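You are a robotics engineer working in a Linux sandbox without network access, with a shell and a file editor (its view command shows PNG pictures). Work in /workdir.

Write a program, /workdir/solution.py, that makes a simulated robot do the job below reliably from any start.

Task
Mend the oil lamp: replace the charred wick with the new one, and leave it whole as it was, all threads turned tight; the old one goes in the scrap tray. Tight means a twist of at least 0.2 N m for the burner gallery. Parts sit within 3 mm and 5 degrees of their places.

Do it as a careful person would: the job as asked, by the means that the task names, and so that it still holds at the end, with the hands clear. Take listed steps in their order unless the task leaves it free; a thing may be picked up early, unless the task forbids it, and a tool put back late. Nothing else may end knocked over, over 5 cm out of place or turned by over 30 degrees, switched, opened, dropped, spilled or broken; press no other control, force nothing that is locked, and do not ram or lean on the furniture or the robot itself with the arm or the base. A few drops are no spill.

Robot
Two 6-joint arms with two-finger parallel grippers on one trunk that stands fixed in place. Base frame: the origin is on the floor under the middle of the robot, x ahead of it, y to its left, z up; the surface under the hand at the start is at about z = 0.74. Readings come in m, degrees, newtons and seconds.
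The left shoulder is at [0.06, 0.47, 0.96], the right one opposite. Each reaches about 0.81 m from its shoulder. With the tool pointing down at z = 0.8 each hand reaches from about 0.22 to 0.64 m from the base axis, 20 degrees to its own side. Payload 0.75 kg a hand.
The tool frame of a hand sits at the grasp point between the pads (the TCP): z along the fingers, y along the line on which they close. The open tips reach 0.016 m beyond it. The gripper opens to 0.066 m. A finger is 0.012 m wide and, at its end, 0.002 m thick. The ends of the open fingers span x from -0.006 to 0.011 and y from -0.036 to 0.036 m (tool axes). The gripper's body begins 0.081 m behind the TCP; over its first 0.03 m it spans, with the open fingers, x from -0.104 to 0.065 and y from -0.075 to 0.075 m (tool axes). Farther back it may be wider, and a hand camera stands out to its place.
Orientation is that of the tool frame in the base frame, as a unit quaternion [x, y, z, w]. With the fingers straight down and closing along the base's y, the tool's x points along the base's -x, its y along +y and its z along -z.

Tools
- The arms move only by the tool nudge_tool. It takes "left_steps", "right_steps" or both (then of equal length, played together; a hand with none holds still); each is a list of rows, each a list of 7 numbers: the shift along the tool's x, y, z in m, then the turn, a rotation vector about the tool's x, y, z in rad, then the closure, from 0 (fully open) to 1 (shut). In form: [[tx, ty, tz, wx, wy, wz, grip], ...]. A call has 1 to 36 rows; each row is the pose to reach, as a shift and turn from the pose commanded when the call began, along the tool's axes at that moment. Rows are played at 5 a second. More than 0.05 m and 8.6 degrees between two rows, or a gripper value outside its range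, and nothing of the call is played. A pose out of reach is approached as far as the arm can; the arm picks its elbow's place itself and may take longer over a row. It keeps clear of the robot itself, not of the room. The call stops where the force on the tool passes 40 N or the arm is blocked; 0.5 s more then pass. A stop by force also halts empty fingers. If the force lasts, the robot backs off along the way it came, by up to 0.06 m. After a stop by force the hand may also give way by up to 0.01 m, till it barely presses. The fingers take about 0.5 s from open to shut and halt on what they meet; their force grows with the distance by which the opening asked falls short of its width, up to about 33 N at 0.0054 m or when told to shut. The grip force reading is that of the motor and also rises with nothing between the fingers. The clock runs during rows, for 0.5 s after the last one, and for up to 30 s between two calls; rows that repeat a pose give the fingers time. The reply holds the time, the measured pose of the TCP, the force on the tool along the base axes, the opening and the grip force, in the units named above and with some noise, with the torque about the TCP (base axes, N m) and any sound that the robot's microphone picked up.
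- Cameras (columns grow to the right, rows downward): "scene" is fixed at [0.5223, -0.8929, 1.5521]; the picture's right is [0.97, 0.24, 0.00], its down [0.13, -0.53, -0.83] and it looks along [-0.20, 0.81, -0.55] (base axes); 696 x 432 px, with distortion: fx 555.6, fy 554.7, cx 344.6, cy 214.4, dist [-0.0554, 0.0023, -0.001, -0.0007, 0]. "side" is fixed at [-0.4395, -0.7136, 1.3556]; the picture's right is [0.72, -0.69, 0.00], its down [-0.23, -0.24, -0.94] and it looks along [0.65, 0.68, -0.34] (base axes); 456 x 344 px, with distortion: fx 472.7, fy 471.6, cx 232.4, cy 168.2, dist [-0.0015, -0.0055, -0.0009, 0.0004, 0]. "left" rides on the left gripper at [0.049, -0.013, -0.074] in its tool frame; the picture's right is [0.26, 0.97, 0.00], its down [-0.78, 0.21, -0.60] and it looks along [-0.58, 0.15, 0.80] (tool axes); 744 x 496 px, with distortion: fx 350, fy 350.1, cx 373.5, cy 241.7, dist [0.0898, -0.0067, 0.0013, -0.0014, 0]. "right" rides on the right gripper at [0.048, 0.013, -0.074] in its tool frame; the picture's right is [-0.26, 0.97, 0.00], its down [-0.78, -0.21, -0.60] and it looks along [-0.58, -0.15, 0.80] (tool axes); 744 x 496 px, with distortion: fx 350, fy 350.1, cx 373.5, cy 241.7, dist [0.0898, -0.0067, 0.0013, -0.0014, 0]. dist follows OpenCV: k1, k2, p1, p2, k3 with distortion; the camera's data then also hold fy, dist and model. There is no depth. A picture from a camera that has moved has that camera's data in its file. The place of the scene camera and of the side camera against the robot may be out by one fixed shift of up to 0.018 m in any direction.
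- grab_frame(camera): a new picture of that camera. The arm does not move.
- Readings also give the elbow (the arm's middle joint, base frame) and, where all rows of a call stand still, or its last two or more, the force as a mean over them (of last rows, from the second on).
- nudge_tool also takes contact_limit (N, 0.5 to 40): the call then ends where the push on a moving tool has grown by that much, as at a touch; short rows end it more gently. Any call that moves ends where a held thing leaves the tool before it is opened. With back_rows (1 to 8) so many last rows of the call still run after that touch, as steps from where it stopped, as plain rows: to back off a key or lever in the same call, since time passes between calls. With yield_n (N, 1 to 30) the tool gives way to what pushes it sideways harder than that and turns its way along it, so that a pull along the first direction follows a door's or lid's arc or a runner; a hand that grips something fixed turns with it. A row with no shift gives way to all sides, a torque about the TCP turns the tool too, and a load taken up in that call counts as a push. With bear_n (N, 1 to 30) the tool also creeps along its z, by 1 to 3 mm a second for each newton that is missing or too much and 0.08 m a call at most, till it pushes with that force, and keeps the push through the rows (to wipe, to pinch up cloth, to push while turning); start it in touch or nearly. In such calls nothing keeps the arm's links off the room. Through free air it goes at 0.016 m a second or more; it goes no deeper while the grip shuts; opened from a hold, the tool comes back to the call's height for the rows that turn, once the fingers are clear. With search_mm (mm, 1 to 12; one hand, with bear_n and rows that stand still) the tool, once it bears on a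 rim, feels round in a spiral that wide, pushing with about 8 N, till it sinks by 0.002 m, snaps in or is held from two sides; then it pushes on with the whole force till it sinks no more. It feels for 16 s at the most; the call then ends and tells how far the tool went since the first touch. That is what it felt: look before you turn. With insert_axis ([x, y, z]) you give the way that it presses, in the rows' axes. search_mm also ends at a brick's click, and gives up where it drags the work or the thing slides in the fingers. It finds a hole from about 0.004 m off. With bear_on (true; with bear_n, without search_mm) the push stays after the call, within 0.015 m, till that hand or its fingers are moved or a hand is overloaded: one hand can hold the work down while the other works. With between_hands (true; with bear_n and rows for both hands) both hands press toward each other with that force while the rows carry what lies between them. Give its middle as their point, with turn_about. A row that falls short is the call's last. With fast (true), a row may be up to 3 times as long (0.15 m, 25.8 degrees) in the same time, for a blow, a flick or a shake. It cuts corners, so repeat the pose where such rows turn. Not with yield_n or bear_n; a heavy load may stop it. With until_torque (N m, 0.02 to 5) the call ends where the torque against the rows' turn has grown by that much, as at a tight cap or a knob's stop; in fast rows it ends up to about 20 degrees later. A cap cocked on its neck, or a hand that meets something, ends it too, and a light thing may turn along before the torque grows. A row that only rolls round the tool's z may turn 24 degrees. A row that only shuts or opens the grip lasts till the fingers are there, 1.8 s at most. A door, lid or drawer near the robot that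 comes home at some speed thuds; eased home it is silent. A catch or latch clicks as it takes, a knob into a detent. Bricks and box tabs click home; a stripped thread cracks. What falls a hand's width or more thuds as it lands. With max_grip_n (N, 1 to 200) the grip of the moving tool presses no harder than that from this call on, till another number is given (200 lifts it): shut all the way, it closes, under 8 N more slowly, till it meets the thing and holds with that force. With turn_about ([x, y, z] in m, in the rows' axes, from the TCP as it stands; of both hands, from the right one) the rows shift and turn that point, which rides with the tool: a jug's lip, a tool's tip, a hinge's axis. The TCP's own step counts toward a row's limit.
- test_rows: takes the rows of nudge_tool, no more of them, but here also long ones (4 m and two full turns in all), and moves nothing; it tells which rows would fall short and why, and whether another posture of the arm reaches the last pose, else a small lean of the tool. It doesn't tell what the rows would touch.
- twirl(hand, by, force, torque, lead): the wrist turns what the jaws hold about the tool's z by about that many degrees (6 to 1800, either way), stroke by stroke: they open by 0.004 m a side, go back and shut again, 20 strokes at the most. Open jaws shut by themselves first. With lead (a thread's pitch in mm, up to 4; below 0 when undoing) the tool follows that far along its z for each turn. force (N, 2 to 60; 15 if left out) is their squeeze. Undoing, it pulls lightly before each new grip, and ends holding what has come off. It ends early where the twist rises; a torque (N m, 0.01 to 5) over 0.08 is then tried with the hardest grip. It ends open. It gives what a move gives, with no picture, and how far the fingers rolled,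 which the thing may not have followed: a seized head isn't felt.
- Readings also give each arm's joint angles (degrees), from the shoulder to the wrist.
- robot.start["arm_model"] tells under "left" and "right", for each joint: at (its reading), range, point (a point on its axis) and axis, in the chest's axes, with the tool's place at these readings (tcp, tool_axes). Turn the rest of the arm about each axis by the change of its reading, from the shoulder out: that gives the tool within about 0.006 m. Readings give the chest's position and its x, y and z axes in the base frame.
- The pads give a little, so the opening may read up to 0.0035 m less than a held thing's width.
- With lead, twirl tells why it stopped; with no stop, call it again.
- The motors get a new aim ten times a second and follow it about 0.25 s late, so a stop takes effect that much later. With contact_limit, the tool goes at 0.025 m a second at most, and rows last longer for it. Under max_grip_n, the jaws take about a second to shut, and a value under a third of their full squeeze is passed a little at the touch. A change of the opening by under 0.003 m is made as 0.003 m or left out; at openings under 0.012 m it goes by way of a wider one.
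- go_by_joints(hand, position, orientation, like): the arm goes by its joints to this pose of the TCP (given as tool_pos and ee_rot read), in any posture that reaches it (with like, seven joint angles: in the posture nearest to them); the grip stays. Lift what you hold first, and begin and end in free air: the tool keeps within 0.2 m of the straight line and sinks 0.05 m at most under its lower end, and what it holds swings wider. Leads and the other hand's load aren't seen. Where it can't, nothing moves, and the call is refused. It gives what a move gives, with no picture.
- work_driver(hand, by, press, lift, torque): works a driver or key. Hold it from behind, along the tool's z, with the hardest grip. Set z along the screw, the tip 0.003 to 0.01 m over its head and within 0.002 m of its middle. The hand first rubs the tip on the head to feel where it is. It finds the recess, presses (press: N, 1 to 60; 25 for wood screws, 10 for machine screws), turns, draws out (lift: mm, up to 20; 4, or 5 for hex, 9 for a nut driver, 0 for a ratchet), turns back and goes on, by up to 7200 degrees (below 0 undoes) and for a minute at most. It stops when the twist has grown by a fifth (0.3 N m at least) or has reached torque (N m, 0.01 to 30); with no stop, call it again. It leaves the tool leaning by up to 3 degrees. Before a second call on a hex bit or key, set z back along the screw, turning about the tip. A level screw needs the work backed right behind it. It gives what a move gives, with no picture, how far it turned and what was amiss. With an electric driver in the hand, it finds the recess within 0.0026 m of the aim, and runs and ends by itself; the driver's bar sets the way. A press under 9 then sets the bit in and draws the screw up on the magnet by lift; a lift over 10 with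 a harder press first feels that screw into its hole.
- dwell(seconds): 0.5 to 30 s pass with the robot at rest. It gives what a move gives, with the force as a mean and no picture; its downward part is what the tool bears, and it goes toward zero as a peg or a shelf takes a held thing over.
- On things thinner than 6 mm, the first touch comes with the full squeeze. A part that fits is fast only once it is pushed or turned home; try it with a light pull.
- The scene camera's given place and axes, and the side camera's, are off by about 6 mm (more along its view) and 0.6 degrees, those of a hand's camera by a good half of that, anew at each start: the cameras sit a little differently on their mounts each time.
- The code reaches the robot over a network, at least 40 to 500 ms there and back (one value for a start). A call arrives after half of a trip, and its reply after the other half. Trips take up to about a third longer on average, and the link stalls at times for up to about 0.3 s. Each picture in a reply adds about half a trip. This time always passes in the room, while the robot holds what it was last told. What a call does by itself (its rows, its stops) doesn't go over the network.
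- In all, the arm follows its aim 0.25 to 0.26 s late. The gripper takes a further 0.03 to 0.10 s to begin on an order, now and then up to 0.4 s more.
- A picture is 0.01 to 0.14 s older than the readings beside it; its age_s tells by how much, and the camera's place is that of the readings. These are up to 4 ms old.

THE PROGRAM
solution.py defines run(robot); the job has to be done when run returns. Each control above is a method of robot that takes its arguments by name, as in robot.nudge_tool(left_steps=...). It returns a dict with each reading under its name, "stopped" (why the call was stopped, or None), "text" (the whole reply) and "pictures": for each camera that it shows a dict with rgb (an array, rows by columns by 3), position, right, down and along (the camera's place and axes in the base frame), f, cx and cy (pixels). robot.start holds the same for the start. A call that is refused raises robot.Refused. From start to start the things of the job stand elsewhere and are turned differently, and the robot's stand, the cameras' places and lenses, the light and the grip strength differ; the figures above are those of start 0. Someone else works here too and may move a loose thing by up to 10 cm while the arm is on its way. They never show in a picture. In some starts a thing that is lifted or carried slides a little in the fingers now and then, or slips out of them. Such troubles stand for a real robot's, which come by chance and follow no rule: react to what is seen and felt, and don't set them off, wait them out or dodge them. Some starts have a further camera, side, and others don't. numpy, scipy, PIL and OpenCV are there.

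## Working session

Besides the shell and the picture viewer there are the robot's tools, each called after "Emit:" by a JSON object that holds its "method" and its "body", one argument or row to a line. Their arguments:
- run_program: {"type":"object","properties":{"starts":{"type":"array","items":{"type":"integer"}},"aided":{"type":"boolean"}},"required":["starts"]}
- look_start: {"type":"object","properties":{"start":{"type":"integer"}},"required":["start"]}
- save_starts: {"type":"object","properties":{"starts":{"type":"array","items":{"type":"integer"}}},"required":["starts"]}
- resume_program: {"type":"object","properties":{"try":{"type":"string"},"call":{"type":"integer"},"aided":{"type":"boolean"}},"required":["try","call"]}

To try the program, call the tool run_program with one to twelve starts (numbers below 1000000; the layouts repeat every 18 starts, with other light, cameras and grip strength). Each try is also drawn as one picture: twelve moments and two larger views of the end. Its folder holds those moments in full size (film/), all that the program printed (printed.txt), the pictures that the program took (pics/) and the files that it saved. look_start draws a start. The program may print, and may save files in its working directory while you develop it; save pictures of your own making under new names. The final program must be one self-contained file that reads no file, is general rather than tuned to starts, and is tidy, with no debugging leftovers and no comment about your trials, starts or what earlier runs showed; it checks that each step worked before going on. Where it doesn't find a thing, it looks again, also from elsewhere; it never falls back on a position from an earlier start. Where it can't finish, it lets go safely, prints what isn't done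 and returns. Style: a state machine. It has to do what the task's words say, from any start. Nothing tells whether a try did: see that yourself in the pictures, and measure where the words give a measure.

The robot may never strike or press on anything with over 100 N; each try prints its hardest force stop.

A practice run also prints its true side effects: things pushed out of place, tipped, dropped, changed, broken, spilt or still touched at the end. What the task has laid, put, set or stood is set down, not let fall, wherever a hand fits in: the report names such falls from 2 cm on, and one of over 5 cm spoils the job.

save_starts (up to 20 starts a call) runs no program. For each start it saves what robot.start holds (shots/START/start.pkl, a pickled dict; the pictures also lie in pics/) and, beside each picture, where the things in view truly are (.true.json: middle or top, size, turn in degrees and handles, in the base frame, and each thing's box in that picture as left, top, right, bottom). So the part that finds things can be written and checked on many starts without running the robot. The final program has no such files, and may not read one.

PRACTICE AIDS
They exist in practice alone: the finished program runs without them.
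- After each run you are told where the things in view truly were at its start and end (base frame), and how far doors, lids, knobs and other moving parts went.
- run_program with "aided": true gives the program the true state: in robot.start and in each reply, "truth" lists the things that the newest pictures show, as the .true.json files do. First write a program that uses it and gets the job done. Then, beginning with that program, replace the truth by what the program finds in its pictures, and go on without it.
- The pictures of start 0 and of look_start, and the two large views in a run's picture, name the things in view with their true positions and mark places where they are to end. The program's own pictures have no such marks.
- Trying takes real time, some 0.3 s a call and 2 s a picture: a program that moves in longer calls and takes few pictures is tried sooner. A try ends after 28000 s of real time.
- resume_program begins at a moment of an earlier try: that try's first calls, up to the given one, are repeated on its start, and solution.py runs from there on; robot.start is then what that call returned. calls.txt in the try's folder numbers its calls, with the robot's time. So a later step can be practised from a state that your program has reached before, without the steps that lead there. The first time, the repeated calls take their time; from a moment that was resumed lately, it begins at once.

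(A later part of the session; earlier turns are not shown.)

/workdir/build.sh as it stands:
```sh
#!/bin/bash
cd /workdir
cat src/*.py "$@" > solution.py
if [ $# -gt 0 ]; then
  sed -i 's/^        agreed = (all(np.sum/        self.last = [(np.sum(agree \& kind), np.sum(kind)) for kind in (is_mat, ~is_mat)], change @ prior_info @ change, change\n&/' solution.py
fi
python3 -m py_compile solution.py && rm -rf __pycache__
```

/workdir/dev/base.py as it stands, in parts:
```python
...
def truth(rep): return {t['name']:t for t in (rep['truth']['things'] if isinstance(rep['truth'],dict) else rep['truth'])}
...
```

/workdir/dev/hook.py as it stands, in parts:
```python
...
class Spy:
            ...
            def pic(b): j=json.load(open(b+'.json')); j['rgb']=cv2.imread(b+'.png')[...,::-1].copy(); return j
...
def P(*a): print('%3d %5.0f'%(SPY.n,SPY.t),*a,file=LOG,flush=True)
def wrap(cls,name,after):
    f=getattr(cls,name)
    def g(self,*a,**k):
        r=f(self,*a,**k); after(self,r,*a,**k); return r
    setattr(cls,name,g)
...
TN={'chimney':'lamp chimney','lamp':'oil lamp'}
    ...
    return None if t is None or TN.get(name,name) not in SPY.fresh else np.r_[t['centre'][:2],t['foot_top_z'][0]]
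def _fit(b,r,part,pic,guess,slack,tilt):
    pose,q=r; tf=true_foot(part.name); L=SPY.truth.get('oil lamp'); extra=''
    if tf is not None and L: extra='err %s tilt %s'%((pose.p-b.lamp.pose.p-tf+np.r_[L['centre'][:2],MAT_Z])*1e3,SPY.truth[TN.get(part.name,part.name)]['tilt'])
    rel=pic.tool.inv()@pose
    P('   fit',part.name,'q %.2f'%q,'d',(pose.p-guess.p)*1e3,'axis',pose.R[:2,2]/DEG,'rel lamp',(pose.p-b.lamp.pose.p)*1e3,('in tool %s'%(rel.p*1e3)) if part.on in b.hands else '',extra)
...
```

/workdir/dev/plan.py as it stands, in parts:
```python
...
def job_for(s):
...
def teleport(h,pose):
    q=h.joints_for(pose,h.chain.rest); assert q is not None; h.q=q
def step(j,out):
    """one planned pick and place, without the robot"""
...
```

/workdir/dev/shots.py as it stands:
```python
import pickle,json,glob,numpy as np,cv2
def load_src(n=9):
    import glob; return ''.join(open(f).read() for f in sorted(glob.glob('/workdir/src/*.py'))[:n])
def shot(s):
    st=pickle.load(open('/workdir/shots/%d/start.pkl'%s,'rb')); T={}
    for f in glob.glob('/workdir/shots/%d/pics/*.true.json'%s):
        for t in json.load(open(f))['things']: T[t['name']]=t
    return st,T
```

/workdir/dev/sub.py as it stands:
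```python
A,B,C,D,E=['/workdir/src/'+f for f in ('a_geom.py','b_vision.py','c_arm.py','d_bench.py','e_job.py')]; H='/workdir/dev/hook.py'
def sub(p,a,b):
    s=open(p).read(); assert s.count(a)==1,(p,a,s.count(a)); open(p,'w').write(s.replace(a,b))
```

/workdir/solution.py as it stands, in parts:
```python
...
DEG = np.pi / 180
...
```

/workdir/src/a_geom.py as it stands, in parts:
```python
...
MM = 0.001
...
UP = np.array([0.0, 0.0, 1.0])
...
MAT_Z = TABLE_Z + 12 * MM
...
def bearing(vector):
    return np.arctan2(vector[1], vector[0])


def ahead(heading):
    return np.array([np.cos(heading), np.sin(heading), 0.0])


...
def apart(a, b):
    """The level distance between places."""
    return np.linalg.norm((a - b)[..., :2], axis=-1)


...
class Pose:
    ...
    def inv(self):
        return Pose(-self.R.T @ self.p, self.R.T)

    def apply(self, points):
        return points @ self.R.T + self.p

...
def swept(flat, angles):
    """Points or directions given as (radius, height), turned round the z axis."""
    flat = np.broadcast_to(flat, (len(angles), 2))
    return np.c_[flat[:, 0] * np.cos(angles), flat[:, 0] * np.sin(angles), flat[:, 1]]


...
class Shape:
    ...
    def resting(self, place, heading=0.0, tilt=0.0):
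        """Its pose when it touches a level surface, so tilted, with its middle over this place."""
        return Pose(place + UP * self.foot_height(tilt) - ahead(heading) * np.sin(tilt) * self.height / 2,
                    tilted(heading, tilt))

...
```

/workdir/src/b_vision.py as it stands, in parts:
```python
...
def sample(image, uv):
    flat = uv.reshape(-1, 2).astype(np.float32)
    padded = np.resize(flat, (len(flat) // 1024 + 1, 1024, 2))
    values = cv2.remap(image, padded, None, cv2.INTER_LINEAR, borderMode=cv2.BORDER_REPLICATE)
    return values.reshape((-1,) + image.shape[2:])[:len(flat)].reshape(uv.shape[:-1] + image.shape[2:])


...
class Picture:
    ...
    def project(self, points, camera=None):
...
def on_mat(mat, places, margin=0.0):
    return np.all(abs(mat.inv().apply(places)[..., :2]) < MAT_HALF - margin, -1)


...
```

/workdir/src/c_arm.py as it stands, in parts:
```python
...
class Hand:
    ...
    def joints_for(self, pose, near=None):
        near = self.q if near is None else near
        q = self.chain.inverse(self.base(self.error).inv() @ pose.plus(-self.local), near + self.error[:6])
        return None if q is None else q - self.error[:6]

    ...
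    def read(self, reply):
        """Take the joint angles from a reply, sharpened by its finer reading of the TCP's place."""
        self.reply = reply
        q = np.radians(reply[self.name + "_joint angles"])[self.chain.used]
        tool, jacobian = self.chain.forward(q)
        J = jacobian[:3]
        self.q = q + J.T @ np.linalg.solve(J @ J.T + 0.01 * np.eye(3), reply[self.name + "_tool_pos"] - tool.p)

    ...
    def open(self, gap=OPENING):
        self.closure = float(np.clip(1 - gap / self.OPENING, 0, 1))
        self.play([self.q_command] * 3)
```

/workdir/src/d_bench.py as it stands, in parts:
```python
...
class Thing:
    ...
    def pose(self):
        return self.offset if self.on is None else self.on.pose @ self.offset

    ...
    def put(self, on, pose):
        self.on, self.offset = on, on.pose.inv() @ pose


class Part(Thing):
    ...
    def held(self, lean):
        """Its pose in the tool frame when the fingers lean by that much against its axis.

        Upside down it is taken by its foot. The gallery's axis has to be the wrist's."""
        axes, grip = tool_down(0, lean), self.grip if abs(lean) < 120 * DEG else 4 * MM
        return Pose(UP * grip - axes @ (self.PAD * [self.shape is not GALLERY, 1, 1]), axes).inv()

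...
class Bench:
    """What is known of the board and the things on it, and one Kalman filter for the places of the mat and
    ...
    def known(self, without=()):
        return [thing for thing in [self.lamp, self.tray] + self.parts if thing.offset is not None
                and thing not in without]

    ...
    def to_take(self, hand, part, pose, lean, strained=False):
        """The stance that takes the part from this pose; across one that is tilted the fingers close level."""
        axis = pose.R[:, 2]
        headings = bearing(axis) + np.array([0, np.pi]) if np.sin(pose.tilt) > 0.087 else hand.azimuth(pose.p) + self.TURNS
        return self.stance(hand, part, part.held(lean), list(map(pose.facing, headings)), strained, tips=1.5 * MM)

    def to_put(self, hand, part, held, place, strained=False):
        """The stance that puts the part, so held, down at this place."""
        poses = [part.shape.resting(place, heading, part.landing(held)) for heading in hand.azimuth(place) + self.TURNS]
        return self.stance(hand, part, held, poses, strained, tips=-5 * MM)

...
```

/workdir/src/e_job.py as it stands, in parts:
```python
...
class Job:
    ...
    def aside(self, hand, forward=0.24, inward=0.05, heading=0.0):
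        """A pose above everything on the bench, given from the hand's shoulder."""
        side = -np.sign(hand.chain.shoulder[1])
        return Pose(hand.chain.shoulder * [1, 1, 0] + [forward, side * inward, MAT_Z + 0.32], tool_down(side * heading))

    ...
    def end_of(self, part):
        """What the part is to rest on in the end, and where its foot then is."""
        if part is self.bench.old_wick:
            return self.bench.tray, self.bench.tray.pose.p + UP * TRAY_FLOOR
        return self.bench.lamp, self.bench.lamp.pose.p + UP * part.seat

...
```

```bash
cd /workdir; sleep 5; cat /tmp/p0.txt | tail -2; cat > /tmp/t3.py <<'EOF'
exec(open('/workdir/dev/plan.py').read())
for s in (6,16,14):
    j,b=job_for(s); L,R=j.hands
    print(s,'lamp',b.lamp.pose.p*1e3,'tray',b.tray.pose.p*1e3,'wick',b.new_wick.pose.p*1e3,'sh',L.chain.shoulder*1e3,R.chain.shoulder*1e3)
    for p in b.burner: p.on=None; p.offset=None
    p=b.old_wick
    for h in (L,R):
      for lean in (0,10,20,28,36,45):
        r=[]
        for st in (False,True):
            g=b.to_take(h,p,p.pose,lean*DEG,st); t=b.to_put(h,p,p.held(lean*DEG),j.end_of(p)[1],st)
            r+=[g and int(h.joints_for(g,h.chain.rest)[2]/DEG), t and int(h.joints_for(t,h.chain.rest)[2]/DEG)]
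        print('  ',h.name,lean,r)
EOF
python3 /tmp/t3.py
```

```text
14 ch:l0[48,118] ga:l0[-57,178] sp:l0[3,238] tu:l0[-72,103] wi:l36 wi:l10 tu:l0 sp:l0 ga:l0 ch:l0 5.0
16 ch:l0[48,118] ga:l0[-57,178] sp:l0[3,238] tu:l0[-72,103] wi:r28 wi:r28 tu:l0 sp:l0 ga:l0 ch:l0 6.6
6 lamp [ 410.00   25.00  752.00] tray [ 347.00 -216.00  752.00] wick [333.00 -87.00 752.00] sh [  60.10  470.00  959.90] [  60.10 -470.00  959.90]
   left 0 [44, None, 44, None]
   left 10 [63, None, 63, None]
   left 20 [77, None, 77, None]
   left 28 [86, None, 86, None]
   left 36 [94, None, 94, None]
   left 45 [100, None, 100, None]
   right 0 [None, 111, None, 111]
   right 10 [None, 120, 42, 120]
   right 20 [62, 128, 62, 128]
   right 28 [73, 130, 73, 130]
   right 36 [82, 129, 82, 129]
   right 45 [89, 123, 89, 123]
16 lamp [ 410.00   75.00  752.00] tray [ 443.00 -128.00  752.00] wick [340.00 -51.00 752.00] sh [  59.80  470.00  959.90] [  59.80 -470.00  959.90]
   left 0 [63, None, 63, None]
   left 10 [77, None, 77, None]
   left 20 [89, None, 89, None]
   left 28 [97, None, 97, None]
   left 36 [104, None, 104, None]
   left 45 [110, 49, 110, 49]
   right 0 [None, 74, None, 74]
   right 10 [None, 86, None, 86]
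   right 20 [None, 96, 38, 96]
   right 28 [56, 103, 56, 103]
   right 36 [67, 105, 67, 105]
   right 45 [78, 102, 78, 102]
14 lamp [ 410.00  125.00  752.00] tray [ 440.00 -125.00  752.00] wick [395.00 -25.00 752.00] sh [  59.90  469.90  960.00] [  59.90 -470.10  960.00]
   left 0 [77, None, 77, None]
   left 10 [89, None, 89, None]
   left 20 [99, None, 99, None]
   left 28 [106, None, 106, None]
   left 36 [112, 40, 112, 40]
   left 45 [114, None, 114, None]
   right 0 [None, 74, None, 74]
   right 10 [None, 86, None, 86]
   right 20 [None, 96, None, 96]
   right 28 [None, 104, None, 104]
   right 36 [47, 105, 47, 105]
   right 45 [61, 102, 61, 102]
```

```bash
cd /workdir; python3 - <<'EOF'
exec(open('/workdir/dev/sub.py').read())
sub(H,'''def _fit(b,r,part,pic,guess,slack,tilt):
    pose,q=r;''','''QUIET=[0,0]
_loc=Bench.locate
def _locate(b,part,pic):
    QUIET[:]=1,0
    try: r=_loc(b,part,pic)
    finally: QUIET[0]=0
    t=SPY.truth.get(TN.get(part.name,part.name))
    P('   locate',part.name,'best q %.2f'%QUIET[1],r and ('mid %s tilt %.0f'%(r.apply(UP*part.shape.height/2)*1e3,r.tilt/DEG)),t and 'true %s %s'%(np.array(t['centre'])*1e3,t['tilt']))
    return r
Bench.locate=_locate
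def _fit(b,r,part,pic,guess,slack,tilt):
    if QUIET[0]: QUIET[1]=max(QUIET[1],r[1]); return
    pose,q=r;''')
open(H,'a').write('''
def _wit(b,r,pic,h):
    tube=b.tube.pose; facing=bearing(tube.inv().apply(pic.pose.p))+np.linspace(-0.6,0.6,9)
    v=[np.median(sample(pic.rgb,pic.project(tube.apply(swept(s,facing))))) for s in ([17*MM,15*MM],[-15.3*MM,h])]
    t=SPY.truth.get('charred wick'); P('   wick_in_tube',r,'ratio %.2f'%(v[1]/v[0]),'true wick z',t and t['foot_top_z'])
wrap(Bench,'wick_in_tube',_wit)
''')
EOF
cat > dev/fuzz.py <<'EOF'
exec(open('/workdir/dev/plan.py').read())
mode=sys.argv[1]; 
for seed in range(int(sys.argv[2]),int(sys.argv[3])):
    rng=np.random.default_rng(seed); s=int(rng.integers(18)); j,b=job_for(s); out=[]; t=time.time(); teleport(j.hands[1],j.aside(j.hands[1]))
    at=int(rng.integers(4,10)) if mode=='move' else int(rng.integers(0,10)); what=''
    try:
        for k in range(26):
            if k==at and mode=='move':
                th=[b.tray,b.new_wick,b.tube,b.spreader,b.gallery,b.chimney][k-4]
                for _ in range(200):
                    p=th.pose.p+ahead(rng.random()*6.28)*rng.uniform(.06,.1)
                    if on_mat(b.mat.pose,p,th.bulk[0,0]) and all(apart(p,o.pose.p)>o.bulk[0,0]+th.bulk[0,0]+.01 for o in b.known([th])): break
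                th.put(b.mat,Pose(p)); what='%s->%s'%(th.name,((p-b.lamp.pose.p)[:2]*1e3).round())
            if not step(j,out): break
            if k==at and mode=='drop':
                th=j.part; a=th.pose.p; c=b.lamp.pose.p if k<4 or k==4 else {5:b.mat.pose.p+[0,-.08,0]}.get(k,b.lamp.pose.p+[0,.15,0])
                if th is b.gallery: j.tight=False
                tilt=rng.choice([0,th.shape.lying,th.shape.lying,np.pi]) if th is not b.chimney else rng.choice([0,th.shape.lying,th.shape.lying,th.shape.lying])
                if th is b.gallery: tilt=rng.choice([0,np.pi])
                for _ in range(300):
                    u=rng.random(); p=np.r_[(a*u+c*(1-u))[:2]+rng.normal(size=2)*.06,MAT_Z]; pose=th.shape.resting(p,rng.random()*6.28,tilt)
                    pts=pose.apply(th.hull)
                    if on_mat(b.mat.pose,p,0) and all(apart(pts,o.pose.p).min()>o.bulk[0,0] and apart(p,o.pose.p)>o.bulk[0,0] for o in b.known([th])): break
                th.put(b.mat,pose); what='%s->%s tilt %.0f hd %.0f'%(th.name,((p-b.lamp.pose.p)[:2]*1e3).round(),tilt/DEG,pose.heading/DEG); out.append('DROP')
        else: out.append('!!LOOP')
    except Trouble as e: out.append('!!'+str(e))
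    print(seed,'L%d'%s,what,'|',*[o.split('[')[0] for o in out[at:]],'%.0f'%(time.time()-t),flush=True)
EOF
./build.sh dev/hook.py; nohup python3 dev/fuzz.py move 0 120 > /tmp/fm.txt 2>&1 &
cd /workdir; nohup python3 dev/fuzz.py drop 0 120 > /tmp/fd.txt 2>&1 &
sleep 45; cat /tmp/fm.txt /tmp/fd.txt
```

```text
0 L15 flame spreader->[ -5.00 299.00] | sp:l0 ga:l0 ch:l0 5
1 L8 flame spreader->[  66.00  218.00] | sp:l0 ga:l0 ch:l0 4
2 L15 new wick->[  69.00 -100.00] | wi:l0 tu:l0 sp:l0 ga:l0 ch:l0 5
3 L14 scrap tray->[ -47.00 -258.00] | wi:l28 wi:l10 tu:l0 sp:l0 ga:l0 ch:l0 5
4 L13 chimney->[-51.00 111.00] | ch:l0 4
5 L12 burner gallery->[-28.00 103.00] | !!neither hand can take the burner gallery 4
6 L8 flame spreader->[-38.00 300.00] | sp:l0 ga:l0 ch:l0 4
7 L17 flame spreader->[  76.00  183.00] | sp:l20 ga:l0 ch:l0 4
8 L12 new wick->[   1.00 -142.00] | wi:l0 tu:l0 sp:l0 ga:l0 ch:l0 4
0 L15 wick tube->[   2.00 -112.00] tilt 98 hd 12 | tu:l0 DROP !!neither hand can take the wick tube 4
1 L8 new wick->[-112.00  -14.00] tilt 180 hd -208 | wi:l0 DROP wi:l135 wi:l75 wi:l0 tu:l0 sp:l0 ga:l0 ch:l0 6
2 L15 flame spreader->[-144.00  302.00] tilt 0 hd -98 | sp:l0 DROP tu:l0 wi:l28 wi:l0 tu:l0 sp:l-10 ga:l0 ch:l0 5
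3 L14 chimney->[  12.00  116.00] tilt 0 hd -127 | ch:l0 DROP ga:l0 sp:l0 tu:l0 wi:l36 wi:l10 tu:l0 sp:l0 ga:l0 ch:l0 6
4 L13 chimney->[ 95.00  34.00] tilt 97 hd -76 | ch:l0 DROP !!neither hand can take the chimney 4
5 L12 burner gallery->[-47.00 134.00] tilt 180 hd -0 | ga:l0 DROP ga:l-135 ga:l-62 ga:l0 ch:l0 5
6 L8 new wick->[-104.00 -130.00] tilt 99 hd -77 | wi:l0 DROP wi:l75 wi:l0 tu:l0 sp:l0 ga:l0 ch:l0 5
7 L17 wick tube->[-77.00 -54.00] tilt 98 hd 58 | tu:l0 DROP !!neither hand can take the wick tube 3
8 L12 wick tube->[-21.00  76.00] tilt 0 hd 70 | tu:l0 DROP wi:l28 wi:l0 !!neither hand can take the wick tube 3
```

Emit:
{"method": "run_program", "body": {
  "starts": [6,12,15,16,19,20,25,27],
  "aided": true
}}

```text
start 6: the program ran to its end; ended at 822 s after 396 calls; force stops 0; side effects: none; picture: runs/026_start6/film.png
truly, at the start (base frame, m): new wick middle [0.333, -0.087, 0.772], turned -158.0 degrees; wick tube middle [0.41, 0.025, 0.862], turned -90.0 degrees; flame spreader middle [0.41, 0.025, 0.882], turned -90.0 degrees; lamp chimney middle [0.41, 0.025, 0.926], turned -90.0 degrees; burner gallery middle [0.41, 0.025, 0.856], turned -90.0 degrees; charred wick middle [0.41, 0.025, 0.864], turned -90.0 degrees; lamp scrap top [0.347, -0.216, 0.756], turned -18.0 degrees; oil lamp middle [0.41, 0.025, 0.816], turned -90.0 degrees; parts board middle [0.37, 0.025, 0.746], turned -90.0 degrees; scrap tray middle [0.347, -0.216, 0.761], turned -18.0 degrees; leaflet middle [0.64, 0.089, 0.873], turned -92.0 degrees
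truly, at the end (base frame, m): new wick middle [0.407, 0.028, 0.864], turned -165.0 degrees; wick tube middle [0.407, 0.028, 0.862], turned -116.0 degrees; flame spreader middle [0.407, 0.027, 0.882], turned -89.0 degrees; lamp chimney middle [0.406, 0.027, 0.926], turned -91.0 degrees; burner gallery middle [0.407, 0.027, 0.856], turned 29.0 degrees; charred wick middle [0.35, -0.214, 0.776], turned -133.0 degrees; lamp scrap top [0.347, -0.215, 0.756], turned -18.0 degrees; scrap tray middle [0.347, -0.215, 0.761], turned -18.0 degrees
calls 396 time 822.2 cpu 41

start 12: the program ran to its end; ended at 723 s after 375 calls; force stops 0; side effects: none; picture: runs/026_start12/film.png
truly, at the start (base frame, m): new wick middle [0.289, -0.011, 0.772], turned -152.0 degrees; wick tube middle [0.36, 0.125, 0.862], turned -90.0 degrees; flame spreader middle [0.36, 0.125, 0.882], turned -90.0 degrees; lamp chimney middle [0.36, 0.125, 0.926], turned -90.0 degrees; burner gallery middle [0.36, 0.125, 0.856], turned -90.0 degrees; charred wick middle [0.36, 0.125, 0.864], turned -90.0 degrees; lamp scrap top [0.39, -0.125, 0.756], turned -90.0 degrees; oil lamp middle [0.36, 0.125, 0.816], turned -90.0 degrees; scrap tray middle [0.39, -0.125, 0.761], turned -90.0 degrees; parts board middle [0.32, 0.125, 0.746], turned -90.0 degrees; leaflet middle [0.589, 0.136, 0.873], turned -92.0 degrees
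truly, at the end (base frame, m): new wick middle [0.357, 0.126, 0.864], turned -128.0 degrees; wick tube middle [0.357, 0.126, 0.862], turned -90.0 degrees; flame spreader middle [0.357, 0.126, 0.882], turned -91.0 degrees; lamp chimney middle [0.357, 0.126, 0.926], turned -90.0 degrees; burner gallery middle [0.358, 0.126, 0.856], turned 34.0 degrees; charred wick middle [0.396, -0.123, 0.776], turned -102.0 degrees; lamp scrap top [0.39, -0.125, 0.756], turned -90.0 degrees; oil lamp middle [0.358, 0.126, 0.816], turned -91.0 degrees; scrap tray middle [0.39, -0.125, 0.761], turned -90.0 degrees; parts board middle [0.32, 0.125, 0.746], turned -90.0 degrees
calls 375 time 722.8 cpu 39

start 15: the program ran to its end; ended at 711 s after 383 calls; force stops 0; side effects: none; picture: runs/026_start15/film.png
truly, at the start (base frame, m): new wick middle [0.359, -0.021, 0.772], turned -134.0 degrees; wick tube middle [0.36, 0.125, 0.862], turned -90.0 degrees; flame spreader middle [0.36, 0.125, 0.882], turned -90.0 degrees; lamp chimney middle [0.36, 0.125, 0.926], turned -90.0 degrees; burner gallery middle [0.36, 0.125, 0.856], turned -90.0 degrees; charred wick middle [0.36, 0.125, 0.864], turned -90.0 degrees; lamp scrap top [0.39, -0.125, 0.756], turned -90.0 degrees; oil lamp middle [0.36, 0.125, 0.816], turned -90.0 degrees; scrap tray middle [0.39, -0.125, 0.761], turned -90.0 degrees; parts board middle [0.32, 0.125, 0.746], turned -90.0 degrees; leaflet middle [0.587, 0.146, 0.873], turned -90.0 degrees
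truly, at the end (base frame, m): new wick middle [0.358, 0.125, 0.864], turned -151.0 degrees; wick tube middle [0.358, 0.125, 0.862], turned -102.0 degrees; flame spreader middle [0.359, 0.125, 0.882], turned -90.0 degrees; lamp chimney middle [0.358, 0.126, 0.926], turned -93.0 degrees; burner gallery middle [0.359, 0.125, 0.856], turned -55.0 degrees; charred wick middle [0.391, -0.126, 0.776], turned -86.0 degrees; lamp scrap top [0.39, -0.125, 0.756], turned -90.0 degrees; oil lamp middle [0.359, 0.125, 0.816], turned -91.0 degrees; parts board middle [0.32, 0.125, 0.746], turned -90.0 degrees; scrap tray middle [0.39, -0.125, 0.761], turned -90.0 degrees
calls 383 time 710.8 cpu 39

start 16: the program ran to its end; ended at 748 s after 409 calls; force stops 0; side effects: none; picture: runs/026_start16/film.png
truly, at the start (base frame, m): new wick middle [0.34, -0.051, 0.772], turned 127.0 degrees; wick tube middle [0.41, 0.075, 0.862], turned -90.0 degrees; flame spreader middle [0.41, 0.075, 0.882], turned -90.0 degrees; lamp chimney middle [0.41, 0.075, 0.926], turned -90.0 degrees; burner gallery middle [0.41, 0.075, 0.856], turned -90.0 degrees; charred wick middle [0.41, 0.075, 0.864], turned -90.0 degrees; lamp scrap top [0.443, -0.128, 0.756], turned 97.0 degrees; oil lamp middle [0.41, 0.075, 0.816], turned -90.0 degrees; parts board middle [0.37, 0.075, 0.746], turned -90.0 degrees; scrap tray middle [0.443, -0.128, 0.761], turned 97.0 degrees; leaflet middle [0.643, 0.063, 0.873], turned -88.0 degrees
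truly, at the end (base frame, m): new wick middle [0.408, 0.081, 0.864], turned 138.0 degrees; wick tube middle [0.408, 0.081, 0.862], turned -87.0 degrees; flame spreader middle [0.408, 0.08, 0.882], turned -85.0 degrees; lamp chimney middle [0.408, 0.08, 0.926], turned -90.0 degrees; burner gallery middle [0.407, 0.08, 0.856], turned -31.0 degrees; charred wick middle [0.447, -0.131, 0.776], turned -125.0 degrees; lamp scrap top [0.443, -0.128, 0.756], turned 97.0 degrees; oil lamp middle [0.407, 0.08, 0.816], turned -87.0 degrees
calls 409 time 747.5 cpu 37

start 19: the program ran to its end; ended at 751 s after 388 calls; force stops 0; side effects: none; picture: runs/026_start19/film.png
truly, at the start (base frame, m): new wick middle [0.387, -0.025, 0.772], turned -8.0 degrees; wick tube middle [0.36, 0.125, 0.862], turned -90.0 degrees; flame spreader middle [0.36, 0.125, 0.882], turned -90.0 degrees; lamp chimney middle [0.36, 0.125, 0.926], turned -90.0 degrees; burner gallery middle [0.36, 0.125, 0.856], turned -90.0 degrees; charred wick middle [0.36, 0.125, 0.864], turned -90.0 degrees; lamp scrap top [0.39, -0.125, 0.756], turned -90.0 degrees; oil lamp middle [0.36, 0.125, 0.816], turned -90.0 degrees; scrap tray middle [0.39, -0.125, 0.761], turned -90.0 degrees; parts board middle [0.32, 0.125, 0.746], turned -90.0 degrees; leaflet middle [0.589, 0.104, 0.873], turned -88.0 degrees
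truly, at the end (base frame, m): new wick middle [0.357, 0.127, 0.864], turned 17.0 degrees; wick tube middle [0.356, 0.126, 0.862], turned 2.0 degrees; flame spreader middle [0.357, 0.126, 0.882], turned -89.0 degrees; lamp chimney middle [0.357, 0.127, 0.926], turned -91.0 degrees; burner gallery middle [0.357, 0.127, 0.856], turned 34.0 degrees; charred wick middle [0.39, -0.126, 0.776], turned -101.0 degrees; lamp scrap top [0.39, -0.125, 0.756], turned -90.0 degrees; oil lamp middle [0.357, 0.127, 0.816], turned -89.0 degrees; parts board middle [0.32, 0.125, 0.746], turned -90.0 degrees; scrap tray middle [0.39, -0.125, 0.761], turned -90.0 degrees
calls 388 time 751.3 cpu 33

start 20: the program ran to its end; ended at 793 s after 411 calls; force stops 0; side effects: none; picture: runs/026_start20/film.png
truly, at the start (base frame, m): new wick middle [0.287, -0.009, 0.772], turned -116.0 degrees; wick tube middle [0.36, 0.125, 0.862], turned -90.0 degrees; flame spreader middle [0.36, 0.125, 0.882], turned -90.0 degrees; lamp chimney middle [0.36, 0.125, 0.926], turned -90.0 degrees; burner gallery middle [0.36, 0.125, 0.856], turned -90.0 degrees; charred wick middle [0.36, 0.125, 0.864], turned -90.0 degrees; lamp scrap top [0.39, -0.125, 0.756], turned -90.0 degrees; oil lamp middle [0.36, 0.125, 0.816], turned -90.0 degrees; scrap tray middle [0.39, -0.125, 0.761], turned -90.0 degrees; parts board middle [0.32, 0.125, 0.746], turned -90.0 degrees; leaflet middle [0.595, 0.06, 0.873], turned -89.0 degrees
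truly, at the end (base frame, m): new wick middle [0.362, 0.125, 0.864], turned -102.0 degrees; wick tube middle [0.362, 0.125, 0.862], turned -91.0 degrees; flame spreader middle [0.361, 0.124, 0.882], turned -88.0 degrees; lamp chimney middle [0.362, 0.124, 0.926], turned -90.0 degrees; burner gallery middle [0.361, 0.124, 0.856], turned 33.0 degrees; charred wick middle [0.396, -0.124, 0.776], turned -117.0 degrees; lamp scrap top [0.39, -0.125, 0.756], turned -90.0 degrees; oil lamp middle [0.361, 0.124, 0.816], turned -90.0 degrees; scrap tray middle [0.39, -0.125, 0.761], turned -90.0 degrees; parts board middle [0.32, 0.125, 0.746], turned -90.0 degrees
calls 411 time 792.6 cpu 41

start 25: the program ran to its end; ended at 678 s after 397 calls; force stops 0; side effects: none; picture: runs/026_start25/film.png
truly, at the start (base frame, m): new wick middle [0.395, 0.001, 0.772], turned 20.0 degrees; wick tube middle [0.36, 0.125, 0.862], turned -90.0 degrees; flame spreader middle [0.36, 0.125, 0.882], turned -90.0 degrees; lamp chimney middle [0.36, 0.125, 0.926], turned -90.0 degrees; burner gallery middle [0.36, 0.125, 0.856], turned -90.0 degrees; charred wick middle [0.36, 0.125, 0.864], turned -90.0 degrees; lamp scrap top [0.39, -0.125, 0.756], turned -90.0 degrees; scrap tray middle [0.39, -0.125, 0.761], turned -90.0 degrees; oil lamp middle [0.36, 0.125, 0.816], turned -90.0 degrees; parts board middle [0.32, 0.125, 0.746], turned -90.0 degrees; leaflet middle [0.595, 0.1, 0.873], turned -88.0 degrees
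truly, at the end (base frame, m): new wick middle [0.355, 0.125, 0.864], turned 22.0 degrees; wick tube middle [0.355, 0.125, 0.862], turned -90.0 degrees; flame spreader middle [0.356, 0.126, 0.882], turned -90.0 degrees; lamp chimney middle [0.355, 0.125, 0.926], turned -91.0 degrees; burner gallery middle [0.356, 0.126, 0.856], turned 33.0 degrees; charred wick middle [0.388, -0.126, 0.776], turned -102.0 degrees; lamp scrap top [0.39, -0.125, 0.756], turned -90.0 degrees; oil lamp middle [0.356, 0.126, 0.816], turned -94.0 degrees; scrap tray middle [0.39, -0.125, 0.761], turned -90.0 degrees; parts board middle [0.32, 0.125, 0.746], turned -90.0 degrees
calls 397 time 678.0 cpu 31

start 27: the program ran to its end; ended at 715 s after 392 calls; force stops 0; side effects: none; picture: runs/026_start27/film.png
truly, at the start (base frame, m): new wick middle [0.304, 0.014, 0.772], turned 165.0 degrees; wick tube middle [0.36, 0.125, 0.862], turned -90.0 degrees; flame spreader middle [0.36, 0.125, 0.882], turned -90.0 degrees; lamp chimney middle [0.36, 0.125, 0.926], turned -90.0 degrees; burner gallery middle [0.36, 0.125, 0.856], turned -90.0 degrees; charred wick middle [0.36, 0.125, 0.864], turned -90.0 degrees; lamp scrap top [0.355, -0.108, 0.756], turned -43.0 degrees; scrap tray middle [0.355, -0.108, 0.761], turned -43.0 degrees; oil lamp middle [0.36, 0.125, 0.816], turned -90.0 degrees; parts board middle [0.32, 0.125, 0.746], turned -90.0 degrees; leaflet middle [0.593, 0.09, 0.873], turned -91.0 degrees
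truly, at the end (base frame, m): new wick middle [0.359, 0.124, 0.864], turned 176.0 degrees; wick tube middle [0.359, 0.124, 0.862], turned -86.0 degrees; flame spreader middle [0.359, 0.124, 0.882], turned -90.0 degrees; lamp chimney middle [0.359, 0.125, 0.926], turned -93.0 degrees; burner gallery middle [0.359, 0.125, 0.856], turned -56.0 degrees; charred wick middle [0.354, -0.109, 0.776], turned -105.0 degrees; lamp scrap top [0.355, -0.108, 0.756], turned -43.0 degrees; oil lamp middle [0.359, 0.125, 0.816], turned -92.0 degrees; parts board middle [0.32, 0.125, 0.746], turned -90.0 degrees; scrap tray middle [0.355, -0.108, 0.761], turned -43.0 degrees
calls 392 time 715.0 cpu 39
```

```bash
cd /workdir; for s in 6 12 15 16 19 20 25 27; do echo "--- $s"; grep -E '!!|\[nudge|locate|wick_in|BAD|WHERE' runs/026_start$s/log.txt | sed 's/  */ /g' | cut -c1-200; grep -c '== ' runs/026_start$s/log.txt; done
```

```text
--- 6
 14 36 locate new wick best q 0.52 None true [333.00 -87.00 772.00] 0
 16 43 locate new wick best q 0.99 mid [330.24 -83.62 772.03] tilt 0 true [333.00 -87.00 772.00] 0
131 287 wick_in_tube False ratio 0.25 true wick z [0.853, 0.893]
135 293 wick_in_tube False ratio 0.50 true wick z [0.844, 0.884]
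341 723 [nudge_tool] stopped in row 3 (left hand): the torque grew by the amount asked; the commanded pose is now the measured one ['stopped in row 3 (left hand): the torque grew by the amount asked; 
47
--- 12
 12 29 locate new wick best q 0.46 None true [289.00 -11.00 772.00] 0
 14 39 locate new wick best q 0.97 mid [285.27 -15.44 771.99] tilt 0 true [289.00 -11.00 772.00] 0
127 265 wick_in_tube True ratio 0.11 true wick z [0.862, 0.902]
130 275 wick_in_tube False ratio 0.31 true wick z [0.844, 0.884]
134 281 wick_in_tube False ratio 0.46 true wick z [0.844, 0.884]
320 631 [nudge_tool] stopped in row 3 (left hand): the torque grew by the amount asked; the commanded pose is now the measured one ['stopped in row 3 (left hand): the torque grew by the amount asked; 
47
--- 15
 14 34 locate new wick best q 0.97 mid [361.59 -23.04 772.01] tilt 0 true [359.00 -21.00 772.00] 0
127 253 wick_in_tube True ratio 0.19 true wick z [0.861, 0.901]
130 262 wick_in_tube True ratio 0.18 true wick z [0.861, 0.902]
133 272 wick_in_tube False ratio 0.34 true wick z [0.844, 0.884]
137 277 wick_in_tube False ratio 0.40 true wick z [0.844, 0.884]
326 620 [nudge_tool] stopped in row 3 (left hand): the torque grew by the amount asked; the commanded pose is now the measured one ['stopped in row 3 (left hand): the torque grew by the amount asked; 
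47
--- 16
 12 28 locate new wick best q 0.48 None true [340.00 -51.00 772.00] 0
 14 37 locate new wick best q 0.95 mid [341.60 -46.26 772.04] tilt 0 true [340.00 -51.00 772.00] 0
 57 116 cal BAD mat 18/26 lamp 0/77 sur 0 dlamp [ 0.05 -0.68] local [ 0.01 0.02 -0.02] lamp-mat [39.96 0.32] n 1 err 
 57 116 cal BAD mat 23/27 lamp 15/262 sur 1 dlamp [ 7.50 -5.57] local [ 0.00 0.00 -0.01] lamp-mat [-89.86 22.82] n 1 err 
139 276 wick_in_tube False ratio 0.31 true wick z [0.844, 0.884]
143 282 wick_in_tube False ratio 0.46 true wick z [0.844, 0.884]
353 656 [nudge_tool] stopped in row 3 (left hand): the torque grew by the amount asked; the commanded pose is now the measured one ['stopped in row 3 (left hand): the torque grew by the amount asked; 
47
--- 19
 14 35 locate new wick best q 1.00 mid [380.61 -23.49 772.02] tilt 0 true [387.00 -25.00 772.00] 0
133 277 wick_in_tube True ratio 0.13 true wick z [0.86, 0.901]
136 283 wick_in_tube False ratio 0.33 true wick z [0.844, 0.884]
140 289 wick_in_tube False ratio 0.47 true wick z [0.844, 0.884]
333 656 [nudge_tool] stopped in row 3 (left hand): the torque grew by the amount asked; the commanded pose is now the measured one ['stopped in row 3 (left hand): the torque grew by the amount asked; 
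47
--- 20
 14 36 locate new wick best q 0.41 None true [287.00 -9.00 772.00] 0
 16 42 locate new wick best q 0.97 mid [286.11 -13.98 772.01] tilt 0 true [287.00 -9.00 772.00] 0
136 283 wick_in_tube True ratio 0.19 true wick z [0.861, 0.901]
139 290 wick_in_tube False ratio 0.35 true wick z [0.844, 0.884]
143 296 wick_in_tube False ratio 0.45 true wick z [0.844, 0.884]
350 685 [nudge_tool] stopped in row 3 (left hand): the torque grew by the amount asked; the commanded pose is now the measured one ['stopped in row 3 (left hand): the torque grew by the amount asked; 
47
--- 25
 14 33 locate new wick best q 0.95 mid [387.71 -6.53 772.01] tilt 0 true [395.00 1.00 772.00] 0
131 245 wick_in_tube False ratio 0.36 true wick z [0.844, 0.884]
135 250 wick_in_tube False ratio 0.45 true wick z [0.844, 0.884]
339 590 [nudge_tool] stopped in row 3 (left hand): the torque grew by the amount asked; the commanded pose is now the measured one ['stopped in row 3 (left hand): the torque grew by the amount asked; 
47
--- 27
 14 33 locate new wick best q 0.50 None true [304.00 14.00 772.00] 0
 16 40 locate new wick best q 0.97 mid [305.97 10.35 772.09] tilt 0 true [304.00 14.00 772.00] 0
135 265 wick_in_tube True ratio 0.16 true wick z [0.861, 0.901]
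138 271 wick_in_tube False ratio 0.33 true wick z [0.844, 0.884]
142 277 wick_in_tube False ratio 0.47 true wick z [0.844, 0.884]
337 625 [nudge_tool] stopped in row 3 (left hand): the torque grew by the amount asked; the commanded pose is now the measured one ['stopped in row 3 (left hand): the torque grew by the amount asked; 
47
```

```bash
cd /workdir; wc -l /tmp/fm.txt /tmp/fd.txt; grep -c '!!' /tmp/fm.txt /tmp/fd.txt; grep '!!' /tmp/fm.txt | cut -c1-150; echo; grep '!!' /tmp/fd.txt | cut -c1-170
```

```text
  120 /tmp/fm.txt
  120 /tmp/fd.txt
  240 total
/tmp/fm.txt:2
/tmp/fd.txt:48
5 L12 burner gallery->[-28.00 103.00] | !!neither hand can take the burner gallery 4
33 L15 wick tube->[-160.00   63.00] | !!neither hand can take the wick tube 4

0 L15 wick tube->[   2.00 -112.00] tilt 98 hd 12 | tu:l0 DROP !!neither hand can take the wick tube 4
4 L13 chimney->[ 95.00  34.00] tilt 97 hd -76 | ch:l0 DROP !!neither hand can take the chimney 4
7 L17 wick tube->[-77.00 -54.00] tilt 98 hd 58 | tu:l0 DROP !!neither hand can take the wick tube 3
8 L12 wick tube->[-21.00  76.00] tilt 0 hd 70 | tu:l0 DROP wi:l28 wi:l0 !!neither hand can take the wick tube 3
9 L7 burner gallery->[ 94.00  81.00] tilt 0 hd -78 | ga:l0 DROP !!neither hand can take the burner gallery 4
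10 L13 chimney->[ 51.00  75.00] tilt 97 hd -16 | ch:l0 DROP !!neither hand can take the chimney 4
14 L2 burner gallery->[-175.00   23.00] tilt 0 hd -163 | ga:l0 DROP !!neither hand can take the burner gallery 4
15 L16 wick tube->[-56.00 122.00] tilt 98 hd 53 | tu:l0 DROP !!neither hand can take the wick tube 5
21 L5 flame spreader->[ 101.00   41.00] tilt 74 hd -7 | sp:l0 DROP !!neither hand can take the flame spreader 6
22 L13 wick tube->[-44.00  96.00] tilt 98 hd -5 | tu:l0 DROP !!neither hand can take the wick tube 2
23 L0 wick tube->[-139.00  157.00] tilt 98 hd -53 | tu:l0 DROP !!neither hand can take the wick tube 3
25 L9 burner gallery->[-149.00   40.00] tilt 0 hd 69 | ga:l0 DROP sp:l0 tu:l0 wi:l20 wi:l0 tu:l0 sp:l0 !!neither hand can take the burner gallery 6
26 L15 charred wick->[ 96.00  63.00] tilt 99 hd -163 | wi:l28 DROP !!neither hand can take the charred wick 5
29 L16 chimney->[ 52.00 -77.00] tilt 97 hd 17 | ch:l0 DROP !!neither hand can take the chimney 1
30 L1 flame spreader->[ 84.00  85.00] tilt 180 hd -147 | sp:l0 DROP !!neither hand can take the flame spreader 8
31 L9 chimney->[-58.00  95.00] tilt 97 hd 14 | ch:l0 DROP !!neither hand can take the chimney 8
33 L15 charred wick->[ 60.00 -79.00] tilt 99 hd -174 | wi:l28 DROP !!neither hand can take the charred wick 6
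35 L1 wick tube->[-36.00  76.00] tilt 180 hd -67 | tu:l0 DROP !!neither hand can take the wick tube 2
40 L10 flame spreader->[ 83.00  24.00] tilt 0 hd -97 | sp:l0 DROP !!neither hand can take the flame spreader 4
42 L1 flame spreader->[ 56.00 -96.00] tilt 74 hd -9 | sp:l0 DROP !!neither hand can take the flame spreader 4
43 L9 wick tube->[-21.00 117.00] tilt 98 hd -20 | tu:l0 DROP !!neither hand can take the wick tube 3
47 L1 flame spreader->[-116.00   -4.00] tilt 74 hd -245 | sp:l0 DROP !!neither hand can take the flame spreader 3
50 L14 flame spreader->[-93.00 116.00] tilt 74 hd -39 | sp:l0 DROP !!neither hand can take the flame spreader 4
52 L17 wick tube->[-6.00 91.00] tilt 98 hd -12 | tu:l0 DROP !!neither hand can take the wick tube 3
55 L17 burner gallery->[ 87.00  43.00] tilt 180 hd -89 | ga:l0 DROP !!neither hand can take the burner gallery 3
57 L1 wick tube->[ 80.00  33.00] tilt 180 hd 56 | tu:l0 DROP !!neither hand can take the wick tube 3
58 L9 wick tube->[-101.00  -20.00] tilt 98 hd 51 | tu:l0 DROP !!neither hand can take the wick tube 1
59 L14 new wick->[ -36.00 -127.00] tilt 99 hd 58 | wi:l10 DROP !!neither hand can take the new wick 3
62 L8 wick tube->[-124.00    1.00] tilt 98 hd 8 | tu:l0 DROP !!neither hand can take the wick tube 3
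64 L9 chimney->[  38.00  221.00] tilt 97 hd 30 | ch:l0 DROP !!neither hand can take the chimney 4
65 L3 chimney->[ 31.00  78.00] tilt 97 hd -181 | ch:l0 DROP !!neither hand can take the chimney 0
66 L16 chimney->[-64.00  59.00] tilt 97 hd 37 | ch:l0 DROP !!neither hand can take the chimney 6
67 L14 charred wick->[  48.00 -143.00] tilt 99 hd -32 | wi:l36 DROP !!neither hand can take the charred wick 3
70 L11 wick tube->[-50.00 117.00] tilt 98 hd -195 | tu:l0 DROP !!neither hand can take the wick tube 2
71 L17 flame spreader->[ -3.00 211.00] tilt 74 hd 16 | sp:l0 DROP !!neither hand can take the flame spreader 1
77 L1 flame spreader->[-97.00 153.00] tilt 74 hd -220 | sp:l0 DROP !!neither hand can take the flame spreader 3
88 L9 flame spreader->[-30.00 131.00] tilt 180 hd 22 | sp:l0 DROP sp:l-150! !!neither hand can take the flame spreader 4
89 L15 new wick->[-89.00 -31.00] tilt 99 hd -270 | wi:l0 DROP !!neither hand can take the new wick 3
90 L11 wick tube->[ 86.00  17.00] tilt 0 hd -121 | tu:l0 DROP wi:l20 wi:l0 !!neither hand can take the wick tube 4
91 L13 flame spreader->[-28.00 231.00] tilt 74 hd -35 | sp:l0 DROP !!neither hand can take the flame spreader 1
93 L17 chimney->[  38.00  116.00] tilt 97 hd 20 | ch:l0 DROP !!neither hand can take the chimney 5
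100 L13 burner gallery->[-116.00  -25.00] tilt 180 hd -8 | ga:l0 DROP !!neither hand can take the burner gallery 4
101 L5 chimney->[ 58.00 -70.00] tilt 97 hd 11 | ch:l0 DROP !!neither hand can take the chimney 4
107 L1 wick tube->[ 95.00  61.00] tilt 180 hd -66 | tu:l0 DROP !!neither hand can take the wick tube 3
109 L9 new wick->[-86.00  25.00] tilt 99 hd 70 | wi:l0 DROP !!neither hand can take the new wick 2
115 L11 flame spreader->[ 55.00  69.00] tilt 0 hd 42 | sp:l0 DROP !!neither hand can take the flame spreader 4
117 L2 burner gallery->[ 93.00  45.00] tilt 0 hd -251 | ga:l0 DROP !!neither hand can take the burner gallery 4
119 L7 chimney->[-12.00 109.00] tilt 97 hd -8 | ch:l0 DROP !!neither hand can take the chimney 5
```

View /workdir/runs/026_start6/film.png

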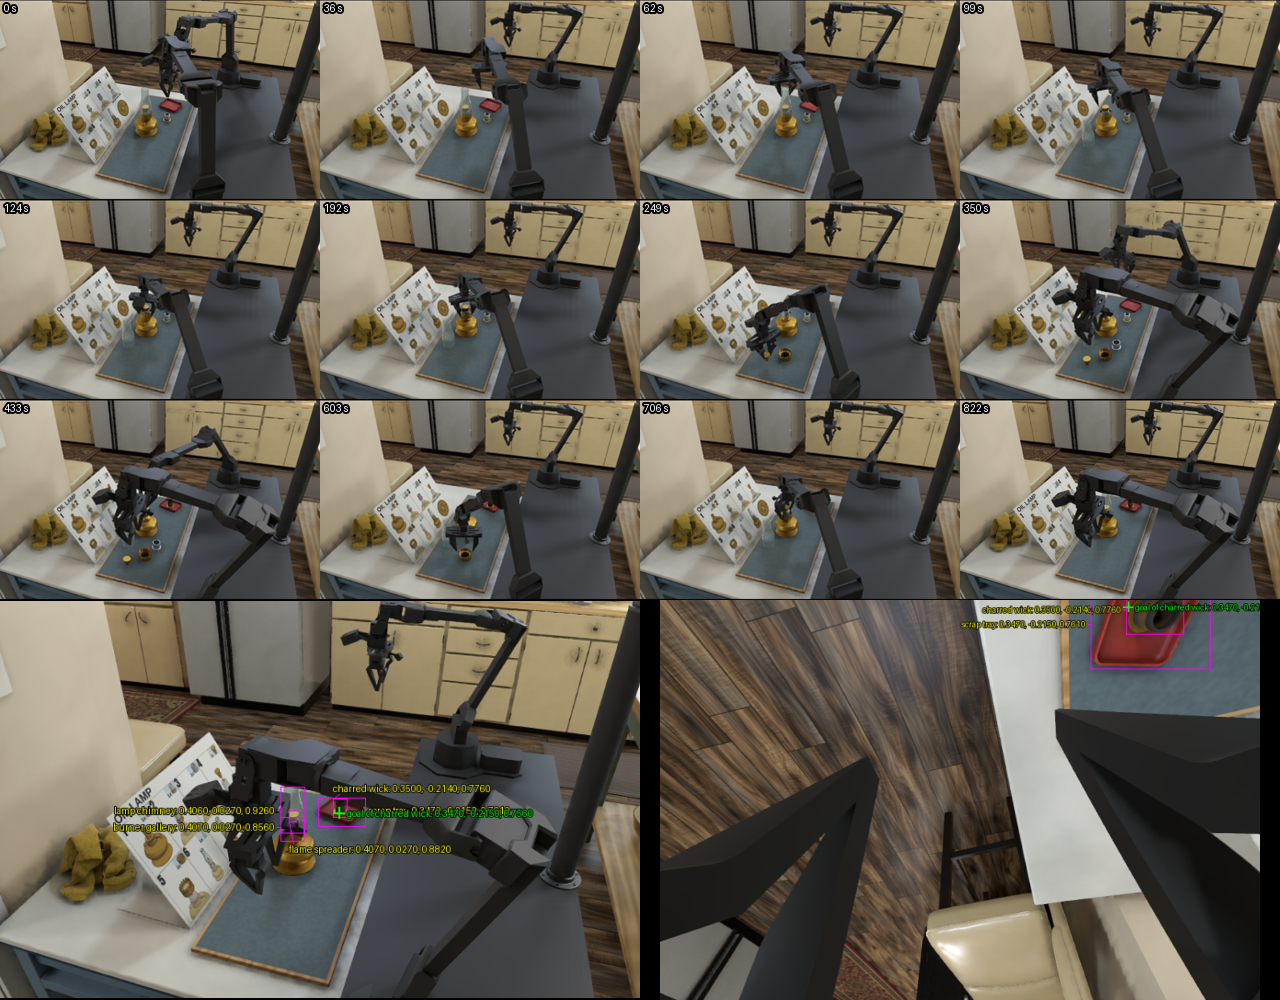

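```bash
cd /workdir; cat dev/stats.py; python3 dev/stats.py 026 2>&1 | cut -c1-220 | head -60; W=200 dev/lg 026_start16 52 60
```

```text
"""stats.py RUNPREFIX : per start: insertion looks, fit quality at grasp/release, tightening"""
import sys,glob,re,os,numpy as np,collections
Q=collections.defaultdict(list)
for d in sorted(glob.glob('/workdir/runs/%s*'%sys.argv[1]),key=lambda s:int(s.split('start')[-1])):
    L=open(d+'/log.txt').read().split('\n'); segs=[]
    for l in L:
        if ' == ' in l: segs.append([' '.join(l.split()[3:]),int(l.split()[0]),[]])
        elif segs: segs[-1][2].append(l)
    out=[]
    for name,n,ls in segs:
        w=name.split(); part=' '.join(w[1:w.index('lean')-1])
        fits=[l for l in ls if ' fit '+part in l] if part else []
        if w[0]=='insert': out.append('%s:%d'%(part.split()[-1][:4],sum(' cal ' in l for l in ls)))
        if w[0] in('insert','set_down','tighten','grasp') and fits and 'in tool' not in fits[-1]:
            Q[w[0],part].append(float(re.search(r' q (\S+)',fits[-1])[1]))
        if w[0]=='tighten':
            W=[re.search(r'W \[(.*?)\]',l)[1].split() for l in ls if ' W [' in l]; T=[float(x[5]) for x in W]; k=int(np.argmax(T))
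            out.append('T%.2f>%s'%(T[k],T[k+1:k+3]))
    F=max([np.linalg.norm(np.array(m.split(),float)[:3]) for m in re.findall(r'W \[(.*?)\]','\n'.join(L))] or [0])
    print(os.path.basename(d),*out,'Fmax %.0f'%F,'badcal',sum('cal BAD' in l for l in L),'trouble',sum(' !! ' in l for l in L))
if len(sys.argv)>2:
    for k,v in sorted(Q.items()): print(k,np.sort(v)[:6].tolist(),'n',len(v))
026_start6 wick:4 tube:4 spre:4 gall:3 T0.38>[0.04, 0.01] chim:4 Fmax 19 badcal 0 trouble 0
026_start12 wick:4 tube:4 spre:4 gall:3 T0.36>[0.17, -0.01] chim:4 Fmax 16 badcal 0 trouble 0
026_start15 wick:4 tube:4 spre:4 gall:3 T0.39>[0.02, -0.01] chim:4 Fmax 17 badcal 0 trouble 0
026_start16 wick:4 tube:4 spre:4 gall:3 T0.37>[0.04, 0.01] chim:4 Fmax 17 badcal 2 trouble 0
026_start19 wick:4 tube:4 spre:6 gall:3 T0.36>[0.0, 0.0] chim:4 Fmax 17 badcal 0 trouble 0
026_start20 wick:4 tube:4 spre:4 gall:3 T0.37>[0.07, -0.03] chim:4 Fmax 16 badcal 0 trouble 0
026_start25 wick:4 tube:4 spre:4 gall:3 T0.37>[0.07, 0.02] chim:4 Fmax 19 badcal 0 trouble 0
026_start27 wick:4 tube:4 spre:4 gall:3 T0.36>[-0.1, 0.04] chim:4 Fmax 18 badcal 0 trouble 0
 52 102 twist 10 roll 27.5 z 102.5 W [2.00 -3.40 8.90 -0.04 0.14 -0.39] gap 55.1 True
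 53 106 twist 113 roll 140.9 z 102.7 W [7.40 -5.90 8.90 0.11 0.01 -0.09] gap 54.9 True
 54 107 go z 102.9 off [0.13 0.01 0.19] 0.04 W [-1.20 1.40 -4.30 0.02 -0.05 0.04] gap 54.9 
 56 116 twist -281 roll -139.7 z 102.7 W [-2.20 2.90 -0.70 -0.05 -0.09 -0.01] gap 65.8 True
 57 116 cal BAD mat 18/26 lamp 0/77 sur 0 dlamp [0.05 -0.68] local [0.01 0.02 -0.02] lamp-mat [39.96 0.32] n 1 err 
 57 116 cal BAD mat 23/27 lamp 15/262 sur 1 dlamp [7.50 -5.57] local [0.00 0.00 -0.01] lamp-mat [-89.86 22.82] n 1 err 
 58 118 go z 107.7 off [0.02 0.43 -0.04] 0.38 W [4.76 -5.72 -0.85 0.05 0.04 0.01] gap 65.8 
 59 120 shut gap 55.1 grip 27.7 W [4.63 -4.52 -0.32 0.51 -0.03 -0.04]
 60 122 go z 107.6 off [-0.05 0.09 -0.40] 0.03 W [4.07 -5.34 10.02 -0.12 -0.03 -0.04] gap 55.1 push
```

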